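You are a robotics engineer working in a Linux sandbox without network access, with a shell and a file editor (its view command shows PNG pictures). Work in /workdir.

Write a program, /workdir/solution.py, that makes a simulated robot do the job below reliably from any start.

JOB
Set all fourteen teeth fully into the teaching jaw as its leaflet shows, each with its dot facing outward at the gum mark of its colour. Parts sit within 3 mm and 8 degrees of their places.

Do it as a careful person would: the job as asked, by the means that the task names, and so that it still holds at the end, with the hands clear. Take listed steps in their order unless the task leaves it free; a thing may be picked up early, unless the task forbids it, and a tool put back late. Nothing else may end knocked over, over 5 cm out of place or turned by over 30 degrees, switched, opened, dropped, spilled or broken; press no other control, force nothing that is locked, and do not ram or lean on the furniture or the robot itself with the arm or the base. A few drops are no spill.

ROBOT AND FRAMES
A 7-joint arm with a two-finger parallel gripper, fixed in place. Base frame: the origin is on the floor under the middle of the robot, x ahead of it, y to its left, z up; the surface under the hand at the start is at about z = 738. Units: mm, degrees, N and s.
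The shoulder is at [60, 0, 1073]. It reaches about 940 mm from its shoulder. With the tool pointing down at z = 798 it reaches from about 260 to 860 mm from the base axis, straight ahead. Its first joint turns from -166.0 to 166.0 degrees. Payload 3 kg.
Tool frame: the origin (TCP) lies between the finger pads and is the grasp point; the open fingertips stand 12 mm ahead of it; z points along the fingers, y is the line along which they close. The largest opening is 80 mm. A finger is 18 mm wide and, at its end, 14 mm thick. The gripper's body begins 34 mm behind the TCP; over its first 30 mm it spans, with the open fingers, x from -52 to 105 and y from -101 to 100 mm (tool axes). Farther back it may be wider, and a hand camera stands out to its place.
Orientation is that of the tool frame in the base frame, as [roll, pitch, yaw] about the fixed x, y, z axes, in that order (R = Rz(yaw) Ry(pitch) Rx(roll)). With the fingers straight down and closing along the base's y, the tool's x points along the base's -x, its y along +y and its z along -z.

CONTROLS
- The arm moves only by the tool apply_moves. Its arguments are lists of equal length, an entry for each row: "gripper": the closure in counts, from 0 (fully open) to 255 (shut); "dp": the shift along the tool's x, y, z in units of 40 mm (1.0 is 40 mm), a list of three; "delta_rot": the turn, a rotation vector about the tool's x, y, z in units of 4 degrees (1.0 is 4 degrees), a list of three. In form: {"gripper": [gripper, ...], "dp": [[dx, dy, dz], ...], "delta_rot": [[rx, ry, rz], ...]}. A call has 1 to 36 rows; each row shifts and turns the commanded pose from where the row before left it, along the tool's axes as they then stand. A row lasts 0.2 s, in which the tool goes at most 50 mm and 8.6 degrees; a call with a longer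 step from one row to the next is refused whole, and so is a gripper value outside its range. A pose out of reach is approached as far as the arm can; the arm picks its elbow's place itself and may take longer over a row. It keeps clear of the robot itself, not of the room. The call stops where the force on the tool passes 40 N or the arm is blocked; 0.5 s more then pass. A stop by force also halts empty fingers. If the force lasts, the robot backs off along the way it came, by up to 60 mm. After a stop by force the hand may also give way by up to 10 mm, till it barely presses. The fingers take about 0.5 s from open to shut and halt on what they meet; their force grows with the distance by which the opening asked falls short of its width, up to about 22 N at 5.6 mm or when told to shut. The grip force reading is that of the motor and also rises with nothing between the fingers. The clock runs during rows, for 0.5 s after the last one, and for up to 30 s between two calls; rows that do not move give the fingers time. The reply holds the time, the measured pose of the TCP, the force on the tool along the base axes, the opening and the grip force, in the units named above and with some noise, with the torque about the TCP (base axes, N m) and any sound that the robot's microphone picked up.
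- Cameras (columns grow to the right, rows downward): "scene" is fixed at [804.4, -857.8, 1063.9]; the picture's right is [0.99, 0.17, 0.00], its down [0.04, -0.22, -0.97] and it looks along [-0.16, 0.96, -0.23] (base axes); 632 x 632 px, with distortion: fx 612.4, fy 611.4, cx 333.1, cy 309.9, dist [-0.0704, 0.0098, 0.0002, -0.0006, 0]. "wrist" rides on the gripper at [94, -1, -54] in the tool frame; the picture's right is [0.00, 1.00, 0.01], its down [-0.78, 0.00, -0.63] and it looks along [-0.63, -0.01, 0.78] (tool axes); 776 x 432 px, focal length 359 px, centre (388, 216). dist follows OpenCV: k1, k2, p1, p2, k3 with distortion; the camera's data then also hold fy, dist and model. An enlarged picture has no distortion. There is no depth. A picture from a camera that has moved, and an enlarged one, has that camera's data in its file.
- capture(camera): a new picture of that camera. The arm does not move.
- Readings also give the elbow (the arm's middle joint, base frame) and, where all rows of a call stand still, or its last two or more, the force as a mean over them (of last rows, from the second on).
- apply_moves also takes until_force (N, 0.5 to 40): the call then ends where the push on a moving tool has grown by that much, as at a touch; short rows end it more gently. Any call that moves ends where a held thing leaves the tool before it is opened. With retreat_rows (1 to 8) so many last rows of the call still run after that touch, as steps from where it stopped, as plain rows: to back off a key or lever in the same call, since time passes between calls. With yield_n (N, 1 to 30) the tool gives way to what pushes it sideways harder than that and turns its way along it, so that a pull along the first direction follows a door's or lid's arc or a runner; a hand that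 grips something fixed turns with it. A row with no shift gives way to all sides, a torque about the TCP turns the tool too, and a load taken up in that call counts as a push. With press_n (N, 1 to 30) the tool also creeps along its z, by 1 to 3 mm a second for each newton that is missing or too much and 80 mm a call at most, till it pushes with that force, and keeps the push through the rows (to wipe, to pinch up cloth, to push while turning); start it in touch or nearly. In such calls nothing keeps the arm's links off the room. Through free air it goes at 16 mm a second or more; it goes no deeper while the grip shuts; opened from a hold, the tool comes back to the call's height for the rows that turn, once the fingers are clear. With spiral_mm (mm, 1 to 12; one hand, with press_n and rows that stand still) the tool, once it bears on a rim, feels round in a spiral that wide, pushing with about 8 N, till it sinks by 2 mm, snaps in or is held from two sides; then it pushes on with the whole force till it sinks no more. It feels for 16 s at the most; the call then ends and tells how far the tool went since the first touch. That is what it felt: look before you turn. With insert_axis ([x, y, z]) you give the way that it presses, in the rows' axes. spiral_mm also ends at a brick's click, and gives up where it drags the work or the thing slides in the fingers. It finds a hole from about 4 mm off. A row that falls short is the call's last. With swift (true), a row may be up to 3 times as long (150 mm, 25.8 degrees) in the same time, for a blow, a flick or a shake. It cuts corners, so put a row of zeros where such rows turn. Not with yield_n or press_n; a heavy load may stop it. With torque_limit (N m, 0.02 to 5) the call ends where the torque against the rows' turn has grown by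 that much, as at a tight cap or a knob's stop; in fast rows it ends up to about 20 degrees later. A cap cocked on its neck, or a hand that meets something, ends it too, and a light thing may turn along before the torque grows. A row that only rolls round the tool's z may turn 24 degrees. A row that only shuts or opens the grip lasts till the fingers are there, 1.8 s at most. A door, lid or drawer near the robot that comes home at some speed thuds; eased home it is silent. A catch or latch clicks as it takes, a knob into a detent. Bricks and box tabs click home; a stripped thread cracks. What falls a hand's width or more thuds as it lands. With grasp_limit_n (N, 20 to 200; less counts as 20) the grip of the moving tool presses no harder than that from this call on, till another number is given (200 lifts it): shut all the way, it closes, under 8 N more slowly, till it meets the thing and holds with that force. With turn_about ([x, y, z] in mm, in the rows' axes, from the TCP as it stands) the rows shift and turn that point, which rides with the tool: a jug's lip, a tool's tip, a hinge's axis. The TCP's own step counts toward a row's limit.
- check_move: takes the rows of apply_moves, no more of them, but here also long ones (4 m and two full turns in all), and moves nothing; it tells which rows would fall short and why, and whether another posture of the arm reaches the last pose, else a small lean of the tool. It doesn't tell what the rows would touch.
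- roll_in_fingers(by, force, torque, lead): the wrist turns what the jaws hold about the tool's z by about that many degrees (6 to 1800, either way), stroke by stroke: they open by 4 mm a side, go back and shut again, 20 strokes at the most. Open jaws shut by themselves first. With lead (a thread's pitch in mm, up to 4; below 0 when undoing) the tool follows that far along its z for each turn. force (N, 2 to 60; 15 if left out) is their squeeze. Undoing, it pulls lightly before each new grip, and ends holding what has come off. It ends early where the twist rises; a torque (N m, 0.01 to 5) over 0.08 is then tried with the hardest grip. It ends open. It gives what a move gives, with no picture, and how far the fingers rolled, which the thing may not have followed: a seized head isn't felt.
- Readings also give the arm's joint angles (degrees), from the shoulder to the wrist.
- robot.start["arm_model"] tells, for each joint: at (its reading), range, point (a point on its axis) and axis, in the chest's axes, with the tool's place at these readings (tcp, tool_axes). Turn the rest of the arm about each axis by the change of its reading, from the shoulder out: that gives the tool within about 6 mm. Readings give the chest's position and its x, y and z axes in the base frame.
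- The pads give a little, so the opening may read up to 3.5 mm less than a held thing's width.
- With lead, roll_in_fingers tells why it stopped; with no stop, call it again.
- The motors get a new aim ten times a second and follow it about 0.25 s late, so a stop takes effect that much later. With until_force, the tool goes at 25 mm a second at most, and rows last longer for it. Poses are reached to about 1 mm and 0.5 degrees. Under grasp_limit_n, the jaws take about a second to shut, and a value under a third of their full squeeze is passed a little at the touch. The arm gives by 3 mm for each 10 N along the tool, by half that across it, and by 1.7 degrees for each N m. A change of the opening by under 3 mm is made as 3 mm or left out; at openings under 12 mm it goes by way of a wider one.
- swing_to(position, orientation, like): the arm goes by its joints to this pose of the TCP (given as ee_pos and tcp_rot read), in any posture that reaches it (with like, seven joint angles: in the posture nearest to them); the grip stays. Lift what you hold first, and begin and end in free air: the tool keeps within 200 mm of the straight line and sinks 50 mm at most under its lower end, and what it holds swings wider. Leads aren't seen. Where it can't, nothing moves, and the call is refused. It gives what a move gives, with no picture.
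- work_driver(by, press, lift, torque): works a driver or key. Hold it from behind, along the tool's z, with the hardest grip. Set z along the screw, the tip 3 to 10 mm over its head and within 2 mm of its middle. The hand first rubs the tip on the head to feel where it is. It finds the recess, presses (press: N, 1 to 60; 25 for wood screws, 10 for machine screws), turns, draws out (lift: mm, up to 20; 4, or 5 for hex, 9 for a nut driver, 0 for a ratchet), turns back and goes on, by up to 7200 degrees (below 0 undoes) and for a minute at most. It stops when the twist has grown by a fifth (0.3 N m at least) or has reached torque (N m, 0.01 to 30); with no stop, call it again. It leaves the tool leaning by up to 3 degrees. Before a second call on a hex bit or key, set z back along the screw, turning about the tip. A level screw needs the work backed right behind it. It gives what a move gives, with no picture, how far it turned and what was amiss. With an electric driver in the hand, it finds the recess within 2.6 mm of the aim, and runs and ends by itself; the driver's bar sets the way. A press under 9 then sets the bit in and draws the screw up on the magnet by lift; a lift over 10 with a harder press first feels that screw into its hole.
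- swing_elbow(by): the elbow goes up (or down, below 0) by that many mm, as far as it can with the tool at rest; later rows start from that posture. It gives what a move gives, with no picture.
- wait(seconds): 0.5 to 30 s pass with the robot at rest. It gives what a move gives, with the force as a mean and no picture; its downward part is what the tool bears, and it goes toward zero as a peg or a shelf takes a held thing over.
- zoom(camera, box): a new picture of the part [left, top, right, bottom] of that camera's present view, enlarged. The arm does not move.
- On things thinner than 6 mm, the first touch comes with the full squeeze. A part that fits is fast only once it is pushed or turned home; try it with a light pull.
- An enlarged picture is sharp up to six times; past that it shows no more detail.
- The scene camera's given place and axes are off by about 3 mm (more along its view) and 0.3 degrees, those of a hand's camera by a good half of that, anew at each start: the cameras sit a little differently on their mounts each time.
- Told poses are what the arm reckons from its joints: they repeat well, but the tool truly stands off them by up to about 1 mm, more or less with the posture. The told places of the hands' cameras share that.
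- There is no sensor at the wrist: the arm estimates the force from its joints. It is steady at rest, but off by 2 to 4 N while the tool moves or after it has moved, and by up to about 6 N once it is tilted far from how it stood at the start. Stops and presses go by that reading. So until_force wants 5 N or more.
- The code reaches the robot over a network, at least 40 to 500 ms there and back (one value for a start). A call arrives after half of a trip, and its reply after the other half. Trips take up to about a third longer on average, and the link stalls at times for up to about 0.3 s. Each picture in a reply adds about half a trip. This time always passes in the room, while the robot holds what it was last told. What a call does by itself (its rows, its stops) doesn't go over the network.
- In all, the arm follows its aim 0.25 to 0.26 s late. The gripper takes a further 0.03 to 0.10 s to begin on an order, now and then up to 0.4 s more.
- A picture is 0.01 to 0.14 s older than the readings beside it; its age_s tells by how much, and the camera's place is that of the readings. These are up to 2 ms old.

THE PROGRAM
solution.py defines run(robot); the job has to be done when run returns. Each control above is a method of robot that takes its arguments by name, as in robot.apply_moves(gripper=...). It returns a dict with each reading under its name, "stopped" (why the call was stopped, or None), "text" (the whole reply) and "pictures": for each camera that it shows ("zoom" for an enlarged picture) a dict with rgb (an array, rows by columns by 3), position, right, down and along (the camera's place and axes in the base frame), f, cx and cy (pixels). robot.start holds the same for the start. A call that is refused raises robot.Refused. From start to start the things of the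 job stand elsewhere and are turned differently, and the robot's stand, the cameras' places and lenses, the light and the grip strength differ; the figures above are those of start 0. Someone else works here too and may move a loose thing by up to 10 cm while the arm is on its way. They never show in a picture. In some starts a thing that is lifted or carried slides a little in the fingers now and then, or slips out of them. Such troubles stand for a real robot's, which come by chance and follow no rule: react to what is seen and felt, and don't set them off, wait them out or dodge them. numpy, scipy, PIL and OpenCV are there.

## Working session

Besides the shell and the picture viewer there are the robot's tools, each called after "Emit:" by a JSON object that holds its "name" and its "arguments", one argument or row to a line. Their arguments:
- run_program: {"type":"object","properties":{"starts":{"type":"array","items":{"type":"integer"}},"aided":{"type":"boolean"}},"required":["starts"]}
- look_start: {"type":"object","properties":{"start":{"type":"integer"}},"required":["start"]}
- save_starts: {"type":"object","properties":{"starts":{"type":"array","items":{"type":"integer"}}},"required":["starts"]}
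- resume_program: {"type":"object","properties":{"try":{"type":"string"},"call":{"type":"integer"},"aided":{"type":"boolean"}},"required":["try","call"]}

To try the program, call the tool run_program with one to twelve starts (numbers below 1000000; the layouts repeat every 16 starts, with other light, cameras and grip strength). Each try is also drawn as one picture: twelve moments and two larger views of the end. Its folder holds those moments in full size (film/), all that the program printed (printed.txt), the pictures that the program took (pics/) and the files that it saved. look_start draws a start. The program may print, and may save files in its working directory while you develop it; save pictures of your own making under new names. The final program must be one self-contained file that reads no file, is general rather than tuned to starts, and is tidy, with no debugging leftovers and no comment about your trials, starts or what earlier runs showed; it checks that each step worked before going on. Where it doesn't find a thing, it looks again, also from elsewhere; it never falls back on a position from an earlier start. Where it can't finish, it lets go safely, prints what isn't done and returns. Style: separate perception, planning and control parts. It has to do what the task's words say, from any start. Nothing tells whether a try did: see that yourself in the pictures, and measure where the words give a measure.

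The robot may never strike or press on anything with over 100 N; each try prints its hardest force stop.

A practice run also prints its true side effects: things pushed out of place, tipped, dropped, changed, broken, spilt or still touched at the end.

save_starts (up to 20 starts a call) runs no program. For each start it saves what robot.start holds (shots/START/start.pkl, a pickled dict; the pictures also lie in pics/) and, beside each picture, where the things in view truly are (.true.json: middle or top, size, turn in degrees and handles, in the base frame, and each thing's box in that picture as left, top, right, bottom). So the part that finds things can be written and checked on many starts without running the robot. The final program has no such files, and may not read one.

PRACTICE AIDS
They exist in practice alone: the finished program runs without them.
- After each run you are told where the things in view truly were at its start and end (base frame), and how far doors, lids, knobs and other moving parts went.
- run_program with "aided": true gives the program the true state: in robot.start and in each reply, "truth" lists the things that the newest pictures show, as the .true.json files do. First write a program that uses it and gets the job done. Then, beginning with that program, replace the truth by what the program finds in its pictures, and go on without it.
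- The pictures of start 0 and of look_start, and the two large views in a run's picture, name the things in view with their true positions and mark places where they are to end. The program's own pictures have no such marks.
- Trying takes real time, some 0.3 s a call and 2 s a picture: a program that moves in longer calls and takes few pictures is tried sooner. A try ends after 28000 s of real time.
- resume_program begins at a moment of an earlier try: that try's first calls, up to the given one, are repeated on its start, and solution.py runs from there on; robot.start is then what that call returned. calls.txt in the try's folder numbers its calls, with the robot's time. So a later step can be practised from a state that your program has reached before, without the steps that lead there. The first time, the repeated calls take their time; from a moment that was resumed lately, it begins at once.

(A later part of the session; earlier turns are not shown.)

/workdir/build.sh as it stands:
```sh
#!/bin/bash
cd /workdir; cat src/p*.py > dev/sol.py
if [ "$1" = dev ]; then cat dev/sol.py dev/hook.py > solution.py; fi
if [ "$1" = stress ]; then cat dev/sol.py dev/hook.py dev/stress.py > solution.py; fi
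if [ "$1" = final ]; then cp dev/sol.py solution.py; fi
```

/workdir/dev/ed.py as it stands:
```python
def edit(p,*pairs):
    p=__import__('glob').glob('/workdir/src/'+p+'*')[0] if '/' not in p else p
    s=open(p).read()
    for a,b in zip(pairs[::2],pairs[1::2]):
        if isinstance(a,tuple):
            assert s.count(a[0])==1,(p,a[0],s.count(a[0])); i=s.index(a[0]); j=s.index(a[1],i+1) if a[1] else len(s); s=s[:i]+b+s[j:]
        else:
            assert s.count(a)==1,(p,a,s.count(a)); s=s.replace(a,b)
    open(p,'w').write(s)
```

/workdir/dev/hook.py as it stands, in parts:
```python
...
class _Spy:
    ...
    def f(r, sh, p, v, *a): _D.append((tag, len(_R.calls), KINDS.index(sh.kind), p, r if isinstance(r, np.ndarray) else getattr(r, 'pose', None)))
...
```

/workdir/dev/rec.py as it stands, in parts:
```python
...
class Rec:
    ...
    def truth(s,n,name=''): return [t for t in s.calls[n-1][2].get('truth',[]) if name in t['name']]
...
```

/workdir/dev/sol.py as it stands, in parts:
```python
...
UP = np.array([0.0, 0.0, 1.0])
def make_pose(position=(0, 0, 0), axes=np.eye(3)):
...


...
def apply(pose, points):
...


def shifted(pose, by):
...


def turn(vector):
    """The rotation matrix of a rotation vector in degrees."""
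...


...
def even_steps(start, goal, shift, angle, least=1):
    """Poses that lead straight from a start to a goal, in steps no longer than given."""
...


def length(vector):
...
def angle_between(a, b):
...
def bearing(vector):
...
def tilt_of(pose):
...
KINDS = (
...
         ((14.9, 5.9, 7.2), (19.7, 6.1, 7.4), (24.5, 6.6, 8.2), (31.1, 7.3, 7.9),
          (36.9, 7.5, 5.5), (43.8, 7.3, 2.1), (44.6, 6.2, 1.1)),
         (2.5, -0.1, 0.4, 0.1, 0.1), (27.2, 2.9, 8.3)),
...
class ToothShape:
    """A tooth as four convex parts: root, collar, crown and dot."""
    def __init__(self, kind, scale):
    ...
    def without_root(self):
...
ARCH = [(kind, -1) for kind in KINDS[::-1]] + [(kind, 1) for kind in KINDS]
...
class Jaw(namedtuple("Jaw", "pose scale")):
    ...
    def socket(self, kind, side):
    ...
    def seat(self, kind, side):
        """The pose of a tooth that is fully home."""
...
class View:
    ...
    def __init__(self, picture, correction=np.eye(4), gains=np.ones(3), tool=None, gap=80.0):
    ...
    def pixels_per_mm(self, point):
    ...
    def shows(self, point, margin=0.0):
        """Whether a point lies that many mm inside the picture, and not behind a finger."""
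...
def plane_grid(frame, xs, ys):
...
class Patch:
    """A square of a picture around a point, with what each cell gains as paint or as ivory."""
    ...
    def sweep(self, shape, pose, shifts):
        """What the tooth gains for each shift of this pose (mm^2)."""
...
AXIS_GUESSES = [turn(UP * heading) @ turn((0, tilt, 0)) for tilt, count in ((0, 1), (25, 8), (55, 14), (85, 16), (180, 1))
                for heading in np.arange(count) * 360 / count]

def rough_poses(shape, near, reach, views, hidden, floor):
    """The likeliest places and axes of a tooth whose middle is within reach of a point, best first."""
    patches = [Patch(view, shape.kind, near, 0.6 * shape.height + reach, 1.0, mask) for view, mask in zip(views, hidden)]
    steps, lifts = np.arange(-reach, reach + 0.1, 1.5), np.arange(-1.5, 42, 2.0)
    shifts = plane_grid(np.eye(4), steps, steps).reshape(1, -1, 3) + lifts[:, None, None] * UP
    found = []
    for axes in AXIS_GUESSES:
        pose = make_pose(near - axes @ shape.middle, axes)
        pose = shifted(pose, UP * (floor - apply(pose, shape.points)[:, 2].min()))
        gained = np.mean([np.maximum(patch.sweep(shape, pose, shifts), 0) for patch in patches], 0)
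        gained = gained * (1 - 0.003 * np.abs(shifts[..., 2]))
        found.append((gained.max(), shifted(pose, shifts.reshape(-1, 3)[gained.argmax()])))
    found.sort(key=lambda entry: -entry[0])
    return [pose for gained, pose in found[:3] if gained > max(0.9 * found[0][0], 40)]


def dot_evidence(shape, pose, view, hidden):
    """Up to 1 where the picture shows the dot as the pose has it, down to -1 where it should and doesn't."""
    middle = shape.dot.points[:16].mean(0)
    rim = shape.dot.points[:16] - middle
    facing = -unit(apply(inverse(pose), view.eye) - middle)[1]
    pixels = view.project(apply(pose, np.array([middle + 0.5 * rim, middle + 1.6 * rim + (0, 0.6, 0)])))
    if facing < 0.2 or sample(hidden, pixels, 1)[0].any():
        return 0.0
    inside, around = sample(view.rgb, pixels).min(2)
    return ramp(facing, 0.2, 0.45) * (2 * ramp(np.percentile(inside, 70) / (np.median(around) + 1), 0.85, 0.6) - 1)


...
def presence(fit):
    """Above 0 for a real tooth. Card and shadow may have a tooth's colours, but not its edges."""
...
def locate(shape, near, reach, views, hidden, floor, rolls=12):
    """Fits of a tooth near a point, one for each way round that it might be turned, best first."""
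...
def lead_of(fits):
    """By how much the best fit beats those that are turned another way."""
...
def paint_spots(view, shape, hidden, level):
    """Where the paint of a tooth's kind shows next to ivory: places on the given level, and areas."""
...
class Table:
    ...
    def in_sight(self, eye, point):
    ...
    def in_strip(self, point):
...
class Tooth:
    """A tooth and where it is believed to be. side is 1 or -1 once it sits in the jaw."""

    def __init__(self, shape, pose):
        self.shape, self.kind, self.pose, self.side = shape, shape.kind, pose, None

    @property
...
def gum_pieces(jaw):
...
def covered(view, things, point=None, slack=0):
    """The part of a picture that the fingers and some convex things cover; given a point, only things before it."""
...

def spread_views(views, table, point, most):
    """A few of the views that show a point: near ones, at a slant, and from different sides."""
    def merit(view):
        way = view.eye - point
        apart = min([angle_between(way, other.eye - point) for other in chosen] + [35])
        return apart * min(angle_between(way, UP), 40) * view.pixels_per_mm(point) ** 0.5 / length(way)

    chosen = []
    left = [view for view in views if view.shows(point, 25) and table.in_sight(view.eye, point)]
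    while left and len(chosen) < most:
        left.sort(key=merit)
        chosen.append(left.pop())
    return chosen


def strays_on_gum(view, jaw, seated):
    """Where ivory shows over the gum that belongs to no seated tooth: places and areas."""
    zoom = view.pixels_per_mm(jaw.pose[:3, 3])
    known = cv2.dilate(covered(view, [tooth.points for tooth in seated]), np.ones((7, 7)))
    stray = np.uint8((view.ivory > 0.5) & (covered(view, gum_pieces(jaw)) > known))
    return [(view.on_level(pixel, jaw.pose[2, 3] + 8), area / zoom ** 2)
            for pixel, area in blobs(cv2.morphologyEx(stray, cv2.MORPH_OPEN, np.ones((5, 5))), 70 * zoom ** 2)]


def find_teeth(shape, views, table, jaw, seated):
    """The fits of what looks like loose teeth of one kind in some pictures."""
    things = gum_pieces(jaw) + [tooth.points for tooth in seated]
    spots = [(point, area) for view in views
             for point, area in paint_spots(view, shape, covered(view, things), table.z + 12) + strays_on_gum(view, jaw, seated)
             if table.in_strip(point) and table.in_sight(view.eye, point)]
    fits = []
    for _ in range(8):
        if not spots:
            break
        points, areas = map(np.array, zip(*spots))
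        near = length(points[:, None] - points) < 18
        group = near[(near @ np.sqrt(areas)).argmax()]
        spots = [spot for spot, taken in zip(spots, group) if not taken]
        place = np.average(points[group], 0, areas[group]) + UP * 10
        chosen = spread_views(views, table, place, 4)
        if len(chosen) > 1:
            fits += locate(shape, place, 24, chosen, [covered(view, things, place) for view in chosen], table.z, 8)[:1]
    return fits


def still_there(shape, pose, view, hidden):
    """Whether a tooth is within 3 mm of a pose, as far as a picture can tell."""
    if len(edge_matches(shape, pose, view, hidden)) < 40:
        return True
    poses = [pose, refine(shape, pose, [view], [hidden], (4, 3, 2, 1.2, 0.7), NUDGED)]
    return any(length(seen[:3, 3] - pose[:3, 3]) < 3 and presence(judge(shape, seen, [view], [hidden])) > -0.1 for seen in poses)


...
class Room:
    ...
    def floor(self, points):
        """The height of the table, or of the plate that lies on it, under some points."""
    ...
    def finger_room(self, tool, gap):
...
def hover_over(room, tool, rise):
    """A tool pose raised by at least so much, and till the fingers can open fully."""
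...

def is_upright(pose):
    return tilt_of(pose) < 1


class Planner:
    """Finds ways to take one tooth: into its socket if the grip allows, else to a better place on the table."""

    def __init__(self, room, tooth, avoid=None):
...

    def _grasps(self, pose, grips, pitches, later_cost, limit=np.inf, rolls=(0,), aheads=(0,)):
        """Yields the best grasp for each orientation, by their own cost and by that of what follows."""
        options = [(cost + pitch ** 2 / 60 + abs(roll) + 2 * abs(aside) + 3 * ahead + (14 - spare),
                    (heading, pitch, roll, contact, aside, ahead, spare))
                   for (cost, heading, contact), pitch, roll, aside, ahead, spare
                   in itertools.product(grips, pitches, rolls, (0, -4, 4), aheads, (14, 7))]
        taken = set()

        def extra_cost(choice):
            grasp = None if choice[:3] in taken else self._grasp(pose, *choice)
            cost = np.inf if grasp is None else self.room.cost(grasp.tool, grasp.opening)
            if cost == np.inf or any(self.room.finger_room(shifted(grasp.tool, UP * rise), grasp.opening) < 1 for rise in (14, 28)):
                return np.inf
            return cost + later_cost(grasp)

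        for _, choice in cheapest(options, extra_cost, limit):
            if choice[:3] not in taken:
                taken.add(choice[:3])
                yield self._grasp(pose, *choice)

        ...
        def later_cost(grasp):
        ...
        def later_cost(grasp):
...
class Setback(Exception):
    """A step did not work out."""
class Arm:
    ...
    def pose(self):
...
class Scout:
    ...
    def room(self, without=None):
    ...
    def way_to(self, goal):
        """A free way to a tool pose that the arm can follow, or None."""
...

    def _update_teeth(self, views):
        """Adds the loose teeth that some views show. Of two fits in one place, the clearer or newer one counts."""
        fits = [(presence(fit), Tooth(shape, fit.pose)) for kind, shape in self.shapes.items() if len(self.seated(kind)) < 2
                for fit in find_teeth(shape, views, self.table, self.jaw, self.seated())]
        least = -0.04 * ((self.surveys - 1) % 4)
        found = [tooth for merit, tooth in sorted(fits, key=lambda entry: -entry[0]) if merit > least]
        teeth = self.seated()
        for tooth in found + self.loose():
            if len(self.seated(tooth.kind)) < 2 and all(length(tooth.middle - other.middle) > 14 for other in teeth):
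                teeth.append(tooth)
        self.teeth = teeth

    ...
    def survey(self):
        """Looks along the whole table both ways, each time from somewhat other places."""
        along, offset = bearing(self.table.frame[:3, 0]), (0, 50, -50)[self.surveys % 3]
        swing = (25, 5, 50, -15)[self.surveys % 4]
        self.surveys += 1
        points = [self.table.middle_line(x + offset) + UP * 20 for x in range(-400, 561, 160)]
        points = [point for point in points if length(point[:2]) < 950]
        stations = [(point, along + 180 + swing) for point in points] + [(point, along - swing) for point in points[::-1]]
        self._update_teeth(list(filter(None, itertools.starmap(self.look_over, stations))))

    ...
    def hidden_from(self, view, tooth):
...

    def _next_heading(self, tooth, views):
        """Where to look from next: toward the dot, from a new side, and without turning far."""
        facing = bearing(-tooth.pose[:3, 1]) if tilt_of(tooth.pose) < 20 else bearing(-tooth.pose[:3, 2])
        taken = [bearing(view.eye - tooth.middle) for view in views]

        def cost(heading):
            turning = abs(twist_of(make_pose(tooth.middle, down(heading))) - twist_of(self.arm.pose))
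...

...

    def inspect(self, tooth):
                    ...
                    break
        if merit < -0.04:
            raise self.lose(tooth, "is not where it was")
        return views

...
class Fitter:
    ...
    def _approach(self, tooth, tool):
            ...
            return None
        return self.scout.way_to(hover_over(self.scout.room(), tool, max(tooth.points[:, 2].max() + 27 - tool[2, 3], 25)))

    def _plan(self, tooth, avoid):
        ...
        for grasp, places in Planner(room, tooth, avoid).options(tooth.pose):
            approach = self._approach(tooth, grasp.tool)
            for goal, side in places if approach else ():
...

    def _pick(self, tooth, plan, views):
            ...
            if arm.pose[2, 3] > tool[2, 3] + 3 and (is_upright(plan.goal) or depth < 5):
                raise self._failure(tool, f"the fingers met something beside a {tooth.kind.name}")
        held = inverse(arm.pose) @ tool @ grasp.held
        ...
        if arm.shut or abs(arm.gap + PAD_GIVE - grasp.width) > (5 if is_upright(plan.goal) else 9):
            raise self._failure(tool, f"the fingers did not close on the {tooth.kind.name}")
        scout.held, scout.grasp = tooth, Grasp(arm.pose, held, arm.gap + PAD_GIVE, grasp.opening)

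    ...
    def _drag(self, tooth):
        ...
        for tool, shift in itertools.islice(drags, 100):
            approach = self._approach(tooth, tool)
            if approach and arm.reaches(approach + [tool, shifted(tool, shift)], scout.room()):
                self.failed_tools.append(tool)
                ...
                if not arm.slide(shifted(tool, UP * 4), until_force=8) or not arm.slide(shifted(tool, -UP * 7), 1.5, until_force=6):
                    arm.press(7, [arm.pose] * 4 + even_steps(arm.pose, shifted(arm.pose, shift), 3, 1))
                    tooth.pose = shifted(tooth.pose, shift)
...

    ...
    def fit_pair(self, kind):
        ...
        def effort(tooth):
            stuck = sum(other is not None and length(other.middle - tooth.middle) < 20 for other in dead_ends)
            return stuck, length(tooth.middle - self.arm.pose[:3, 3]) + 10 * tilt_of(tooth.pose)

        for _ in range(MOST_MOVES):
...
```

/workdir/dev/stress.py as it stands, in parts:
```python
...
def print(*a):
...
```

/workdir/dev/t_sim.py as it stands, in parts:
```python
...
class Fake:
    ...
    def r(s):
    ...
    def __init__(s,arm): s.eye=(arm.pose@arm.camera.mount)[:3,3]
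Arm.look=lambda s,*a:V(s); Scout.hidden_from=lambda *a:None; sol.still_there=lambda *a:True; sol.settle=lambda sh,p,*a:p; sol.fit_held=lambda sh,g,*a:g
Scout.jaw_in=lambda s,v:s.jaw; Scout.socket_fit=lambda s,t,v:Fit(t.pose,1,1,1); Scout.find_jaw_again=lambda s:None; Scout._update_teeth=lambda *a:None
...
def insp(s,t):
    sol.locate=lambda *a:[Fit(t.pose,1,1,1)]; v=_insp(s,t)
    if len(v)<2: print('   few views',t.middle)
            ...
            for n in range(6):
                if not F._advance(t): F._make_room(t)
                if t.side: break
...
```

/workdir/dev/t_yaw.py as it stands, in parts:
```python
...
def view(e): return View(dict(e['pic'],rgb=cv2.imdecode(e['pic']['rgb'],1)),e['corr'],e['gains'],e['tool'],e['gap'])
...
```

View /workdir/pics/a.png

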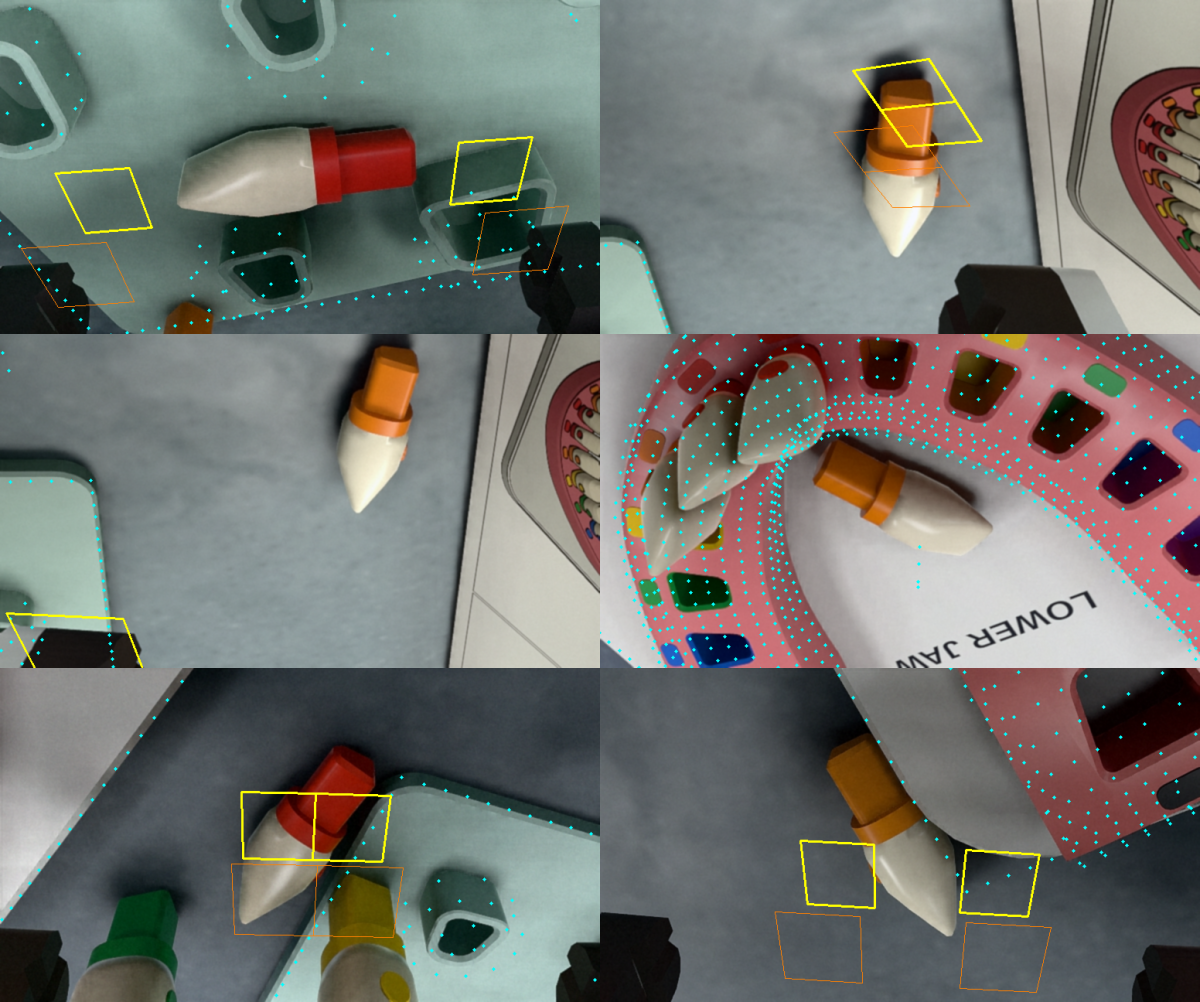

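```bash
cd /workdir && cat src/p1* | sed -n 1,200p | cut -c1-170; grep -n "def in_strip" -A22 src/p5*; cat dev/t_loc.py | head -50; cat dev/insp.py
```

```text
# =============================================================================================
# Shapes (at scale 1; the scale of the set is measured at each start)
# =============================================================================================

# A tooth's frame: the origin is in the middle of the root's foot, z runs up to the crown and
# the dot faces -y. The jaw's frame lies in the top of the gum, with the incisors toward -y.
#   hues    the range of its paint's hue, also in the light that the pink gum throws back
#   socket  x, y and turn of the socket on the +x side, and the distance of its gum mark
#   root    half widths on the outer and inner side, and half depth
#   rings   height, half width and half depth of the collar's foot and of the crown's sections
#   top     squareness of the sections, lean of the tip along y, and three cusp amplitudes
#   dot     height, radius and distance of its face from the axis
Kind = namedtuple("Kind", "name hues socket root rings top dot")

# In the order of the leaflet's steps. Black has no hue.
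KINDS = (
    Kind("small incisor", (-9, 15), (8.54, -64.65, 12.7, 10.85), (4.28, 3.33, 4.88),
         ((14.9, 5.9, 7.2), (19.7, 6.1, 7.4), (24.5, 6.6, 8.2), (31.1, 7.3, 7.9),
          (36.9, 7.5, 5.5), (43.8, 7.3, 2.1), (44.6, 6.2, 1.1)),
         (2.5, -0.1, 0.4, 0.1, 0.1), (27.2, 2.9, 8.3)),
    Kind("large incisor", (20, 37), (24.96, -57.22, 34.7, 11.37), (4.93, 3.76, 5.20),
         ((15.0, 6.7, 7.7), (19.7, 6.8, 8.0), (24.3, 7.5, 8.8), (31.5, 8.1, 8.6),
          (37.0, 8.5, 6.3), (44.6, 8.3, 2.4), (45.5, 7.5, 1.8)),
         (2.4, -0.2, 0.3, 0.2, 0.1), (27.7, 2.9, 8.9)),
    Kind("canine", (41, 62), (39.65, -43.43, 50.6, 13.17), (5.77, 4.30, 6.33),
         ((15.0, 7.7, 9.3), (19.8, 7.7, 9.6), (24.5, 8.4, 10.6), (32.2, 9.3, 10.4),
          (38.9, 9.5, 8.1), (45.3, 6.1, 4.1), (49.0, 1.5, 1.8)),
         (2.5, -0.4, 0.6, 0.3, -0.1), (28.8, 2.8, 10.7)),
    Kind("small premolar", (92, 160), (51.47, -25.7, 61.3, 13.45), (5.74, 4.27, 6.47),
         ((14.7, 7.6, 9.5), (19.9, 7.8, 9.9), (24.4, 8.7, 10.8), (31.2, 9.5, 10.8),
          (36.2, 9.6, 10.3), (39.0, 8.5, 9.4), (41.5, 5.6, 7.3)),
         (2.5, 0.1, -0.8, -1.2, -0.2), (26.7, 2.8, 10.9)),
    Kind("large premolar", (196, 240), (60.74, -5.44, 69.1, 14.63), (6.39, 4.72, 7.17),
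         ((14.6, 8.4, 10.6), (19.7, 8.5, 11.0), (24.1, 9.7, 12.1), (31.2, 10.5, 12.0),
          (35.8, 10.4, 11.4), (38.4, 8.7, 10.1), (41.0, 5.9, 7.4)),
         (2.4, -0.1, -0.4, -0.8, -0.2), (26.4, 2.8, 12.1)),
    Kind("large molar", (252, 302), (69.09, 21.72, 76.7, 17.26), (9.79, 6.95, 8.93),
         ((14.8, 12.3, 13.2), (19.7, 12.6, 13.3), (23.1, 14.1, 14.7), (31.1, 15.8, 14.8),
          (35.7, 14.6, 13.9), (37.8, 12.4, 12.2), (38.7, 10.0, 9.0)),
         (2.7, -0.1, 0.0, 1.3, -1.7), (25.9, 2.8, 14.8)),
    Kind("small molar", None, (74.65, 53.59, 83.5, 16.48), (8.92, 6.34, 8.38),
         ((15.1, 11.3, 12.4), (19.6, 11.5, 12.5), (22.8, 12.9, 13.9), (28.9, 14.3, 13.9),
          (33.3, 14.5, 13.4), (35.9, 12.8, 12.1), (37.4, 9.0, 8.5)),
         (2.7, 0.0, 0.1, 0.3, -1.4), (25.7, 2.8, 14.1)),
)
PAINT, IVORY = 1, 2
ROOT_CHAMFER, ROOT_CORNER = 1.0, 1.55
GUM_HEIGHT, GUM_RIM, GUM_END, GUM_BULGE = 31.0, 3.6, 21.0, 2.5
PLATE_HALF, PLATE_HEIGHT = (110.0, 99.0), 9.5
PLATE_MIDDLE = (0.0, 50.0, PLATE_HEIGHT - GUM_HEIGHT)
MARK_HALF = (4.55, 2.5)
SOCKET_DEPTH = 14.8
RACK_HEIGHT, RACK_PLATE = 17.0, 5.7

Part = namedtuple("Part", "points label")


class ToothShape:
    """A tooth as four convex parts: root, collar, crown and dot."""

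    def __init__(self, kind, scale):
        self.kind, self.scale = kind, scale
        rings = self._rings()
        self.root = Part(self._root() * scale, PAINT)
        self.collar = Part(np.vstack(rings[:2]) * scale, PAINT)
        self.crown = Part(np.vstack(rings[1:]) * scale, IVORY)
        self.dot = Part(self._dot() * scale, PAINT)
        self.root_length = kind.rings[0][0] * scale
        self.neck = kind.rings[1][0] * scale
        self.points = np.vstack([self.root.points, self.collar.points, self.crown.points])
        self.height = self.points[:, 2].max()
        self.radius = length(self.points[:, :2]).max()
        self.middle = UP * self.height / 2

    def _root(self):
        levels = ((0.0, -ROOT_CHAMFER), (ROOT_CHAMFER, 0.0), (self.kind.rings[0][0], 0.0))
        return np.vstack([root_outline(self.kind, grown) + UP * z for z, grown in levels])

    def _rings(self):
        squareness, lean, one, two, four = self.kind.top
        t = np.linspace(0, 2 * np.pi, 32, endpoint=False)
        r = (np.abs(np.cos(t)) ** squareness + np.abs(np.sin(t)) ** squareness) ** (-1 / squareness)
        cusps = one * np.sin(t) + two * np.cos(2 * t) + four * np.cos(4 * t)
        neck, tip = self.kind.rings[1][0], self.kind.rings[-1][0]
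        rings = []
        for z, a, b in self.kind.rings:
            rise = ramp(z, neck, tip)
            rings.append(np.c_[a * r * np.cos(t), b * r * np.sin(t) + lean * rise ** 2, z + cusps * rise ** 3])
        return rings

    def _dot(self):
        z, radius, front = self.kind.dot
        t = np.linspace(0, 2 * np.pi, 16, endpoint=False)
        face = np.c_[radius * np.cos(t), np.full(16, -front), z + radius * np.sin(t)]
        return np.vstack([face, face + [0, 0.7, 0]])

    def without_root(self):
        shape = ToothShape(self.kind, self.scale)
        shape.root = None
        return shape

    def back_to_front(self, eye):
        """The parts in the order in which they cover each other for an eye in the tooth's frame."""
        crown = [self.crown, self.dot] if eye[1] < 0 else [self.dot, self.crown]
        base = [part for part in (self.root, self.collar) if part]
        return base + crown if eye[2] > self.neck else crown + base[::-1]


def root_outline(kind, grown=0.0):
    """The rounded trapezoid of a root's section, grown by a margin."""
    outer, inner, depth = np.array(kind.root) - ROOT_CORNER
    slant = np.degrees(np.arctan2(outer - inner, 2 * depth))
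    half = [np.array([x, y, 0]) + (ROOT_CORNER + grown) * towards(angle)
            for x, y, first, last in ((outer, -depth, -90, slant), (inner, depth, slant, 90))
            for angle in np.linspace(first, last, 4)]
    return np.vstack([half, np.array(half)[::-1] * [-1, 1, 1]])


def finger_boxes(gap):
    """Both fingers as boxes (low, high) in the tool frame."""
    boxes = []
    for x, y0, y1, z0, z1 in ((9, 0, 14.5, -6, 12), (9.5, 6, 20.5, -15, -6), (10.5, 11, 26.5, -34, -15)):
        boxes.append(((-x, gap / 2 + y0, z0), (x, gap / 2 + y1, z1)))
        boxes.append(((-x, -gap / 2 - y1, z0), (x, -gap / 2 - y0, z1)))
    return boxes


def socket_pose(kind, side):
    """A socket's mouth in the jaw's frame at scale 1, with the axes of its tooth; side is 1 or -1."""
    x, y, angle, _ = kind.socket
    return make_pose((side * x, y, 0), turn(UP * side * angle))


ARCH = [(kind, -1) for kind in KINDS[::-1]] + [(kind, 1) for kind in KINDS]
MARKS = np.array([apply(socket_pose(kind, side), (0, -kind.socket[3], 0)) for kind, side in ARCH])


def gum_sections(grown=0.0):
    """The outer and inner edge points of the gum's top, from one end of the arch to the other."""
    stations = [(ARCH[0], -GUM_END)] + [(place, 0) for place in ARCH] + [(ARCH[-1], GUM_END)]
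    return np.array([apply(socket_pose(kind, side), [(x, way * (kind.socket[3] + GUM_RIM + grown), 0) for way in (-1, 1)])
                     for (kind, side), x in stations])


class Jaw(namedtuple("Jaw", "pose scale")):
    def place(self, points):
        return apply(self.pose, np.asarray(points) * self.scale)

    def socket(self, kind, side):
        local = socket_pose(kind, side)
        return self.pose @ make_pose(local[:3, 3] * self.scale, local[:3, :3])

    def seat(self, kind, side):
        """The pose of a tooth that is fully home."""
        return shifted(self.socket(kind, side), -UP * SOCKET_DEPTH * self.scale)

    @property
    def table(self):
        return self.pose[2, 3] - GUM_HEIGHT * self.scale


148:    def in_strip(self, point):
149-        return self.edge_distance(point) > 0 and self.stand_distance(np.r_[point[:2], self.z]) > -50
150-
151-    def middle_line(self, x):
152-        front = self.ys[self.top.any(1).argmax()]
153-        return apply(self.frame, (x, 0.56 * front + 0.44 * np.median(self.feet), 0))
154-
155-
from insp import *
ks=eval(sys.argv[1]); R=[]
for e in entries(sys.argv[2] if len(sys.argv)>2 else '*'):
    if e['k'] not in ks: continue
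    sh=ToothShape(KINDS[e['k']],e['scale']); vs=views(e); H=[v.fingers for v in vs]
    fs=locate(sh,np.array(e['truth']['centre']),15,vs,H,e['z']); f=fs[0]
    R.append((presence(f),lead_of(fs),tilt_of(f.pose)-e['truth']['tilt'],wrap(bearing(f.pose[:3,0])-e['truth']['yaw']),length(apply(f.pose,sh.middle)-e['truth']['centre'])))
    if e['truth']['tilt']>10 or R[-1][0]<.3 or abs(R[-1][3])>3: print(e['run'],e['n'],e['k'],len(vs),e['truth']['tilt'],'p%.2f lead%.2f t%.0f y%.0f d%.1f'%R[-1])
np.set_printoptions(precision=2); print(np.percentile(np.abs(R),[10,50,90],axis=0))
import sys; sys.path.insert(0,'dev')
from rec import *
from sol import *
def entries(pat='*'):
    for f in sorted(glob.glob(f'dev/insp_{pat}.pkl')): yield from pickle.load(open(f,'rb'))
def views(e): return [View(dict(p,rgb=cv2.imdecode(p['rgb'],1)),e['corr'],e['gains'],t,80) for p,t in e['views']]
def labels(v,sh,p):
    l=np.zeros(v.size[::-1],np.uint8)
    for part in sh.back_to_front(apply(inverse(p),v.eye)): fill_hull(l,v.project(apply(p,part.points)),part.label)
    return l
def crop(im,v,sh,p,half=30):
    c=v.project(apply(p,sh.middle)); h=half*v.pixels_per_mm(apply(p,sh.middle))
    return cv2.resize(cv2.getRectSubPix(im,(int(2*h),int(2*h)),tuple(c)),(150,150),interpolation=cv2.INTER_AREA)
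if __name__=='__main__':
    R={k:[] for k in range(7)}; ims=[]
    for e in entries():
        sh=ToothShape(KINDS[e['k']],e['scale'])
        for v in views(e):
            if not v.shows(apply(e["pose"],sh.middle),10): continue
            l=labels(v,sh,e['pose']); er=lambda m:cv2.erode(np.uint8(m),np.ones((5,5)))>0
            ring=(cv2.dilate(l,np.ones((61,61)))>0)&er(l==0)
            R[e['k']].append((v.paint(sh.kind)[er(l==PAINT)].mean(),v.paint(sh.kind)[ring].mean(),v.ivory[er(l==IVORY)].mean(),v.ivory[ring].mean()))
            if e['k']==6: ims.append((R[6][-1][0],crop(img(v),v,sh,e['pose'])))
    np.set_printoptions(precision=2)
    for k in R:
        a=np.nan_to_num(R[k],nan=.9); print(k,len(a),'paint',np.percentile(a[:,0],[2,10,50]),'false',np.percentile(a[:,1],[50,90,98]),'ivory',np.percentile(a[:,2],[2,10,50]),np.percentile(a[:,3],[50,90]))
    ims.sort(key=lambda x:x[0]); sheet([i for _,i in ims[:48]],12,'pics/a.png',100)
```

```bash
cd /workdir && export OMP_NUM_THREADS=1 && grep -c "locate_among" src/p6* ; python - <<'EOF'
import sys; sys.path.insert(0,'dev')
from ed import edit
edit('p6',
('def spread_views(','def strays_on_gum('),
'''def spread_views(views, worths, point, most):
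    """A few of some views of a point: those worth most, near ones, at a slant, and from different sides."""
    def merit(view):
        way = view.eye - point
        apart = min([angle_between(way, other.eye - point) for other in chosen] + [35])
        return worths[view] * apart * min(angle_between(way, UP), 40) * view.pixels_per_mm(point) ** 0.5 / length(way)

    chosen, left = [], list(views)
    while left and len(chosen) < most:
        left.sort(key=merit)
        chosen.append(left.pop())
    return chosen


def locate_among(shape, near, reach, views, things, jaw, rolls=12):
    """Fits of a tooth that other things may hide, best first. On the gum its root may have sunk into a socket."""
    hidden = [covered(view, things, near) for view in views]
    fits = locate(shape, near, reach, views, hidden, jaw.table, rolls)
    if jaw.socket_distance(near) < 20:
        sunk = locate(shape.without_root(), near, reach, views, hidden, jaw.table, rolls)
        if sunk and jaw.socket_distance(sunk[0].pose[:3, 3]) < 7 and sunk[0].pose[2, 3] < jaw.pose[2, 3] - 5:
            return sunk if not fits or presence(sunk[0]) > presence(fits[0]) else fits
    return fits


''',
('def find_teeth(','def still_there('),
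'''def find_teeth(shape, views, table, jaw, known):
    """The fits of what looks like loose teeth of one kind in some pictures."""
    seated = [tooth for tooth in known if tooth.side]
    fixed = gum_pieces(jaw) + [tooth.points for tooth in seated]
    spots = [(point, area, view) for view in views
             for point, area in paint_spots(view, shape, covered(view, fixed), table.z + 12) + strays_on_gum(view, jaw, seated)
             if table.in_strip(point) and table.in_sight(view.eye, point)]
    fits = []
    for _ in range(8):
        if not spots:
            break
        points, areas, sources = map(np.array, zip(*spots))
        near = length(points[:, None] - points) < 18
        group = near[(near @ np.sqrt(areas)).argmax()]
        spots = [spot for spot, taken in zip(spots, group) if not taken]
        place = np.average(points[group], 0, areas[group]) + UP * 10
        things = fixed + [tooth.points for tooth in known
                          if not tooth.side and tooth.kind is not shape.kind and 17 < length((tooth.middle - place)[:2]) < 100]
        showing = [view for view in views if view.shows(place, 25) and table.in_sight(view.eye, place)]
        chosen = spread_views(showing, {view: 1 + 9 * (view in sources[group]) for view in showing}, place, 4)
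        if len(chosen) > 1:
            fits += locate_among(shape, place, 24, chosen, things, jaw, 8)[:1]
    return fits


''')
edit('p1','''    @property
    def table(self):''','''    def socket_distance(self, point):
        return min(length((self.socket(kind, side)[:3, 3] - point)[:2]) for kind, side in ARCH)

    @property
    def table(self):''')
EOF
grep -n "self.z *=\|self.z," src/p5* | head -3; cat dev/t_case.py
```

```text
0
67:        self.z, self.scale = jaw.table, jaw.scale
"""t_case.py RUN:n .. : kinematic replay of planning for the tooth inspected last before call n"""
import sys; sys.path.insert(0,'/workdir/dev')
from rec import Rec
import rec,t_sim; from t_sim import *
def case(a):
    name,n=a.split(':'); n=int(n); f='/tmp/case_%s_%d.pkl'%(name,n)
    if not os.path.exists(f):
        r=Rec(name); fits=pickle.load(open(r.dir+'/fits.pkl','rb')); e=[f for f in fits if f[0]=='inspect' and f[1]<=n][-1]
        pickle.dump((r.table(),r.jaw,e,r.truth(max(p for p in r.pics if p<=e[1]),' tooth'),r.reading(e[1])['joint angles']),open(f,'wb'))
    tb,jaw,e,tr,q=pickle.load(open(f,'rb'))
    R=Fake(); arm=Arm(R); R.q=np.array(q); arm.reading=R.r(); sc=Scout(arm); sc.table,sc.jaw=tb,jaw; LOG.clear()
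    t=Tooth(ToothShape(KINDS[e[2]],jaw.scale),e[3]); sc.teeth=[t]
    for o in tr:
        k=[k for k in KINDS if k.name+' tooth'==o['name']]
        if k and length(t.middle-o['centre'])>8:
            sh=ToothShape(k[0],jaw.scale); ax=turn(UP*o['yaw'])@turn((o['tilt'],0,0)); x=Tooth(sh,make_pose(o['centre']-ax@sh.middle,ax)); sc.teeth.append(x)
            for s in (1,-1):
                if length(jaw.seat(k[0],s)[:3,3]-x.pose[:3,3])<4: x.side=s
    return R,sc,Fitter(arm,sc),t
_slide=Arm.slide
def slide(s,g,step=20,**k): return _slide(s,g,step,**k) and k.get('until_force')!=6
Arm.slide=slide
def press(s,f,poses,**k): LOG.append('DRAG %s pitch %.0f'%((poses[-1]-poses[0])[:2,3],np.degrees(np.arcsin(s.pose[2,0])))); s.follow(poses)
Arm.press=press
def solve(F,t):
    try:
        for n in range(7):
            if not F._advance(t) and not (tilt_of(t.pose)>60 and F._drag(t)): F._make_room(t)
            if t.side: return n+1
    except Setback as e: LOG.append(str(e))
    return 0
if __name__=='__main__':
  for a in sys.argv[1:]:
    R,sc,F,t=case(a) if ':' in a else scatter(*map(int,a.split('/')))
    print(a,solve(F,t),*LOG[:3],sep='\n    ',flush=True)
```

```bash
cd /workdir && export OMP_NUM_THREADS=1 && grep -n "locate_among\|failed_tools\|hidden_from" src/* | cut -c1-140; grep -n "RACK_" src/p5* | head
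```

```text
src/p6_world.py:52:def locate_among(shape, near, reach, views, things, jaw, rolls=12):
src/p6_world.py:93:            fits += locate_among(shape, place, 24, chosen, things, jaw, 8)[:1]
src/p9_control.py:271:    def hidden_from(self, view, tooth):
src/p9_control.py:292:                hidden = [self.hidden_from(view, tooth) for view in views]
src/p9_control.py:347:        self.trouble_spot, self.failed_tools = None, []
src/p9_control.py:350:        self.failed_tools.append(tool)
src/p9_control.py:355:        if any(length(apply(failed - tool, HAND_POINTS)).max() < 40 for failed in self.failed_tools):
src/p9_control.py:377:        hidden = [scout.hidden_from(view, tooth) for view in views]
src/p9_control.py:484:                self.failed_tools.append(tool)
src/p9_control.py:543:                    self.failed_tools.clear()
6:RACK_HALF = (100.5, 58.0)
7:RACK_CUPS = np.array([(x, -30.0, 0) for x in (-75, -25, 25, 75)] + [(x, 30.0, 0) for x in (-50, 0, 50)])
8:RACK_CUP_RADIUS = 12.5
107:        mint = mosaic(views, maps, self.grid + UP * RACK_PLATE * self.scale)[..., 2]
110:        rectangle = corners((-RACK_HALF[0], -RACK_HALF[1], 0), (*RACK_HALF, 0)) * self.scale / MAP_CELL
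123:            filled[(np.abs(local[..., :2]) < np.add(RACK_HALF, 8)).all(-1)] = 0
125:            plain = [np.mean([mint[length(local - way * cup) < 11].mean() for cup in RACK_CUPS]) for way in (1, -1)]
```

```bash
cd /workdir && export OMP_NUM_THREADS=1 && python - <<'EOF'
import sys; sys.path.insert(0,'dev')
from ed import edit
edit('p6','''    def __init__(self, shape, pose):
        self.shape, self.kind, self.pose, self.side = shape, shape.kind, pose, None
''','''    def __init__(self, shape, pose, doubtful=False):
        self.shape, self.kind, self.pose, self.side, self.doubtful = shape, shape.kind, pose, None, doubtful
''')
edit('p8','''def is_upright(pose):
    return tilt_of(pose) < 1
''','''def is_upright(pose):
    return tilt_of(pose) < 1


def fingertips(tool, gap):
    return apply(tool, [(0, gap / 2, 12), (0, -gap / 2, 12)])
''',
'''            if cost == np.inf or any(self.room.finger_room(shifted(grasp.tool, UP * rise), grasp.opening) < 1 for rise in (14, 28)):
                return np.inf
            return cost + later_cost(grasp)
''','''            return cost + later_cost(grasp) if cost < np.inf and self._closes_freely(grasp) else np.inf
''',
'''    def _grasps(self, pose, grips''','''    def _closes_freely(self, grasp):
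        """Whether the fingers meet nothing else as they come down and close."""
        stages = (28, grasp.opening), (14, grasp.opening), (0, (grasp.opening + grasp.width) / 2), (0, grasp.width)
        return all(self.room.finger_room(shifted(grasp.tool, UP * rise), gap) > 1 for rise, gap in stages)

    def _grasps(self, pose, grips''')
edit('p9',
('    def _update_teeth(self, views):','        teeth = self.seated()\n'),
'''    def _update_teeth(self, views, least=0.0):
        """Adds the loose teeth that some views show. Of two fits in one place, the clearer or newer one counts."""
        fits = [(presence(fit), shape, fit.pose) for kind, shape in self.shapes.items() if len(self.seated(kind)) < 2
                for fit in find_teeth(shape, views, self.table, self.jaw, self.teeth)]
        found = [Tooth(shape, pose, merit < 0.12) for merit, shape, pose in sorted(fits, key=lambda fit: -fit[0]) if merit > least]
''',
'''        swing = (25, 5, 50, -15)[self.surveys % 4]
''','''        swing, least = ((25, 0), (5, -0.04), (50, -0.08), (-15, -0.12))[self.surveys % 4]
''',
'''self._update_teeth(list(filter(None, itertools.starmap(self.look_over, stations))))''','''self._update_teeth(list(filter(None, itertools.starmap(self.look_over, stations))), least)''',
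('    def hidden_from(self, view, tooth):','    def _next_heading('),
'''    def things_around(self, tooth):
        return gum_pieces(self.jaw) + [other.points for other in self.teeth if other is not tooth]

''',
'''                hidden = [self.hidden_from(view, tooth) for view in views]
                fits = locate(tooth.shape, tooth.middle, 15, views, hidden, self.table.z)
''','''                fits = locate_among(tooth.shape, tooth.middle, 15, views, self.things_around(tooth), self.jaw)
''',
'''        if merit < -0.04:
            raise self.lose''','''        if merit < -0.04 or any(length(tooth.middle - other.middle) < 9 for other in self.seated()):
            raise self.lose''',
'''        hidden = [scout.hidden_from(view, tooth) for view in views]
''','''        hidden = [covered(view, scout.things_around(tooth), tooth.middle) for view in views]
''',
('''        self.trouble_spot, self.failed_tools = None, []''','''        return self.scout.way_to(hover_over('''),
'''        self.trouble_spot, self.failures = None, []

    def _failure(self, grasp, what):
        self.failures.append(fingertips(grasp.tool, grasp.opening))
        return Setback(what)

    def _approach(self, tooth, tool, places):
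        """A way to above a tool pose at a tooth; None if there is none, or if the fingertips have failed at these two places."""
        if any(length(failed[::way] - places).max() < 9 for failed in self.failures for way in (1, -1)):
            return None
''',
'''approach = self._approach(tooth, grasp.tool)''','''approach = self._approach(tooth, grasp.tool, fingertips(grasp.tool, grasp.opening))''',
'''self._failure(tool, f"the fingers met''','''self._failure(grasp, f"the fingers met''',
'''self._failure(tool, f"the fingers did''','''self._failure(grasp, f"the fingers did''',
'''            approach = self._approach(tooth, tool)
''','''            ends = fingertips(tool, 0) + np.outer((0, 1), shift)
            approach = self._approach(tooth, tool, ends)
''',
'''                self.failed_tools.append(tool)
''','''                self.failures.append(ends)
''',
'''self.failed_tools.clear()''','''self.failures.clear()''',
'''            return stuck, length(tooth.middle - self.arm.pose[:3, 3]) + 10 * tilt_of(tooth.pose)
''','''            distance = length(tooth.middle - self.arm.pose[:3, 3])
            return stuck, tooth.doubtful, scout.jaw.socket_distance(tooth.middle) > 20, distance + 10 * tilt_of(tooth.pose)
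''',
'''even_steps(arm.pose, shifted(arm.pose, shift), 3, 1))''','''even_steps(arm.pose, shifted(arm.pose, shift), 1.5, 1))''')
EOF
./build.sh; sed -i 's/Scout.hidden_from=lambda \*a:None/sol.covered=lambda *a:None/; s/sol.locate=lambda/sol.locate_among=lambda/; s/if not F._advance(t): F._make_room(t)/if not (F._advance(t) or F._make_room(t)): break/' dev/t_sim.py; sed -i 's/if not F._advance(t) and not (tilt_of(t.pose)>60 and F._drag(t)): F._make_room(t)/if not (F._advance(t) or F._drag(t) or F._make_room(t)): break/' dev/t_case.py
cat > dev/t_find.py <<'EOF'
"""t_find.py RUN:kind:n1:n2 ..: find_teeth on the pictures between two calls, other teeth known from the truth"""
import sys,time; sys.path.insert(0,'/workdir/dev')
from rec import *
from sol import *
def known(r,n,but):
    out=[]
    for o in r.truth(n,' tooth'):
        k=[k for k in KINDS if k.name+' tooth'==o['name']]
        if k:
            sh=ToothShape(k[0],r.jaw.scale); ax=turn(UP*o['yaw'])@turn((o['tilt'],0,0)); x=Tooth(sh,make_pose(o['centre']-ax@sh.middle,ax))
            for s in (1,-1):
                if length(r.jaw.seat(k[0],s)[:3,3]-x.pose[:3,3])<5: x.side=s
            if x.side or k[0] is not but: out.append(x)
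    return out
if __name__=='__main__':
  last=None
  for a in sys.argv[1:]:
    name,k,n1,n2=a.split(':'); k=KINDS[int(k)]
    if name!=last: r=Rec(name); tb=r.table(); last=name
    ns=[n for n in r.pics if int(n1)<=n<=int(n2)]; sh=ToothShape(k,r.jaw.scale); t0=time.time(); vs=[r.view(n) for n in ns]; kn=known(r,ns[-1],k)
    if len(ns)<4:
        t=[t for t in r.truth(ns[-1],k.name) if all(length(o.middle-t['centre'])>5 for o in kn)][0]; fs=locate_among(sh,np.array(t['centre'])+2,15,vs,gum_pieces(r.jaw)+[o.points for o in kn],r.jaw); print('  lead %.2f'%lead_of(fs),t['yaw']); fs=fs[:1]
    else: fs=find_teeth(sh,vs,tb,r.jaw,kn)
    print(a,len(ns),' | '.join('%s t%.0f y%.0f p%+.2f'%(apply(f.pose,sh.middle).round(),tilt_of(f.pose),bearing(f.pose[:3,0]),presence(f)) for f in fs if presence(f)>-.2),'%.0fs'%(time.time()-t0),flush=True)
EOF
python dev/t_find.py 3012:0:465:474 3012:0:477:520 3012:0:523:571 3020:1:290:301 3020:1:305:350 3020:1:351:400 3020:1:401:452 3020:1:453:504 3020:2:724:733 3015:2:752:761 3015:2:766:812 3015:2:815:818 3015:2:824:833 3015:2:880:886 3015:2:985:990
```

```text
3012:0:465:474 4 [437. 555. 755.] t86 y-69 p+0.54 1s
3012:0:477:520 14 [437. 554. 755.] t85 y-63 p+0.49 | [709. 385. 775.] t53 y175 p-0.15 | [738. 364. 786.] t30 y175 p-0.16 2s
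3012:0:523:571 14 [437. 554. 755.] t86 y-65 p+0.53 | [740. 359. 789.] t28 y119 p-0.13 | [438. 554. 755.] t86 y-60 p+0.36 | [736. 361. 790.] t32 y137 p-0.14 | [437. 554. 755.] t86 y-63 p+0.57 | [736. 360. 789.] t33 y165 p-0.14 6s
3020:1:290:301 4 [687. 361. 759.] t29 y119 p-0.05 1s
3020:1:305:350 14 [671. 354. 764.] t23 y136 p-0.00 1s
3020:1:351:400 14  0s
3020:1:401:452 14 [685. 349. 760.] t17 y1 p-0.14 1s
3020:1:453:504 14  0s
3020:2:724:733 4 [881. 164. 761.] t21 y-167 p-0.09 1s
3015:2:752:761 4 [506. 321. 777.] t0 y-111 p+0.06 2s
3015:2:766:812 14 [506. 323. 777.] t6 y-96 p+0.07 2s
  lead 0.29 -104.0
3015:2:815:818 2 [506. 321. 777.] t0 y-106 p+0.28 1s
3015:2:824:833 4 [505. 321. 777.] t0 y-113 p+0.03 2s
  lead 0.48 -104.0
3015:2:880:886 3 [506. 321. 777.] t0 y-103 p+0.28 1s
  lead 0.27 -104.0
3015:2:985:990 2 [505. 321. 778.] t0 y-104 p+0.30 1s
```

```bash
cd /workdir && export OMP_NUM_THREADS=1 && python - <<'EOF'
import sys; sys.path.insert(0,'dev')
from ed import edit
edit('p4',
('def rough_poses(','def dot_evidence('),
'''def rough_poses(shape, near, reach, views, hidden, floor):
    """The likeliest poses of a tooth whose middle is within reach of a point, and the likeliest that lie flat on the floor."""
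    patches = [Patch(view, shape.kind, near, 0.6 * shape.height + reach, 1.0, mask) for view, mask in zip(views, hidden)]
    steps, lifts = np.arange(-reach, reach + 0.1, 1.5), np.arange(-1.5, 42, 2.0)
    shifts = plane_grid(np.eye(4), steps, steps).reshape(1, -1, 3) + lifts[:, None, None] * UP
    found, flat = [], []
    for axes in AXIS_GUESSES:
        pose = make_pose(near - axes @ shape.middle, axes)
        pose = shifted(pose, UP * (floor - apply(pose, shape.points)[:, 2].min()))
        gained = np.mean([np.maximum(patch.sweep(shape, pose, shifts), 0) for patch in patches], 0)
        gained = gained * (1 - 0.003 * np.abs(shifts[..., 2]))
        found.append((gained.max(), shifted(pose, shifts.reshape(-1, 3)[gained.argmax()])))
        if abs(axes[2, 2]) < 0.1:
            flat.append((gained[1].max(), shifted(pose, shifts[1, gained[1].argmax()])))
    found, flat = (sorted(entries, key=lambda entry: -entry[0]) for entries in (found, flat))
    return [pose for entries, share in ((found[:3], 0.9), (flat[:2], 0.55)) for gained, pose in entries
            if gained > max(share * found[0][0], 40)]


''')
edit('p9','''locate_among(tooth.shape, tooth.middle, 15, views,''','''locate_among(tooth.shape, tooth.middle, 27 if tooth.doubtful else 15, views,''')
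EOF
./build.sh; python dev/t_find.py 3020:1:290:301 3020:1:305:350 3020:1:351:400 3020:1:401:452 3020:1:453:504 3020:2:724:733 3020:6:1675:1690 3020:6:1702:1718 3020:6:1734:1748 3020:6:1695:1701 2>&1 | tail -12
```

```text
3020:2:724:733 4 [876. 144. 740.] t86 y128 p+0.42 1s
3020:6:1675:1690 5 [831. 263. 750.] t56 y-92 p-0.18 4s
3020:6:1702:1718 5 [873. 216. 767.] t49 y18 p-0.11 | [677. 398. 755.] t31 y143 p-0.18 | [738. 340. 751.] t15 y-170 p-0.20 5s
3020:6:1734:1748 5 [865. 207. 754.] t34 y-48 p-0.13 | [734. 319. 759.] t35 y-40 p-0.02 | [886. 222. 748.] t51 y-64 p-0.11 2s
Traceback (most recent call last):
  File "/workdir/dev/t_find.py", line 22, in <module>
    t=[t for t in r.truth(ns[-1],k.name) if all(length(o.middle-t['centre'])>5 for o in kn)][0]; fs=locate_among(sh,np.array(t['centre'])+2,15,vs,gum_pieces(r.jaw)+[o.points for o in kn],r.jaw); print('  lead %.2f'%lead_of(fs),t['yaw']); fs=fs[:1]
                                                                                                                                                                                                                       ~~~~~~~^^^^
  File "/workdir/dev/sol.py", line 789, in lead_of
    return fits[0].score - max(rivals, default=0.0)
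           ~~~~^^^
IndexError: list index out of range
```

```bash
cd /workdir && export OMP_NUM_THREADS=1 && python dev/t_find.py 3020:1:290:301 3020:1:305:350 3020:1:351:400 3020:1:401:452 3020:1:453:504 2>&1 | tail -12; python dev/t_loc.py "range(7)" "01[01]_start1*" 2>&1 | tail -32
```

```text
3020:1:290:301 4 [696. 334. 740.] t86 y42 p+0.56 1s
3020:1:305:350 14 [671. 354. 764.] t23 y136 p-0.00 1s
3020:1:351:400 14  0s
3020:1:401:452 14 [697. 333. 740.] t86 y40 p+0.57 1s
3020:1:453:504 14  0s
010_start10 134 1 2 90 p0.61 lead0.38 t-0 y0 d1.1
010_start10 156 1 2 90 p0.68 lead0.34 t0 y0 d0.6
010_start10 725 4 2 84 p0.65 lead0.26 t-1 y-8 d0.4
010_start10 834 6 2 0 p0.26 lead0.25 t0 y-0 d1.0
010_start10 910 6 2 48 p0.30 lead0.26 t-2 y-1 d1.0
010_start13 343 5 2 84 p0.30 lead0.32 t-1 y-1 d0.8
010_start13 375 5 2 84 p0.35 lead0.35 t-0 y-0 d0.7
010_start13 402 5 2 84 p0.34 lead0.32 t-1 y-0 d0.8
010_start13 437 5 2 176 p0.43 lead0.35 t-0 y-2 d0.4
010_start13 485 5 2 84 p0.45 lead0.26 t-1 y-1 d1.4
010_start13 513 5 2 84 p0.43 lead0.24 t-1 y-1 d0.6
010_start13 540 5 2 84 p0.44 lead0.29 t-1 y-0 d0.9
010_start13 567 5 2 84 p0.42 lead0.26 t-0 y-1 d1.0
010_start13 594 5 2 84 p0.43 lead0.25 t-0 y-1 d1.2
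010_start13 621 5 2 84 p0.43 lead0.25 t-0 y-0 d1.2
010_start13 648 5 2 84 p0.42 lead0.26 t-0 y-1 d1.0
010_start15 332 4 2 58 p0.47 lead0.38 t-1 y-3 d1.3
010_start15 359 4 2 58 p0.50 lead0.38 t-0 y1 d1.7
011_start16 118 0 2 86 p0.50 lead0.30 t-0 y-2 d0.6
011_start16 141 0 2 86 p0.61 lead0.14 t-0 y3 d0.8
011_start16 184 0 2 88 p0.53 lead0.24 t-0 y0 d0.4
011_start16 206 0 2 88 p0.66 lead0.30 t-1 y1 d0.8
011_start16 226 0 2 86 p0.62 lead0.23 t-0 y-0 d0.4
011_start16 317 1 2 86 p0.64 lead0.38 t-1 y-0 d0.7
011_start19 299 4 2 84 p0.39 lead0.14 t-1 y-12 d0.3
[[0.39 0.26 0.   0.13 0.36]
 [0.57 0.35 0.   0.56 0.76]
 [0.67 0.43 0.52 1.41 1.23]]
```

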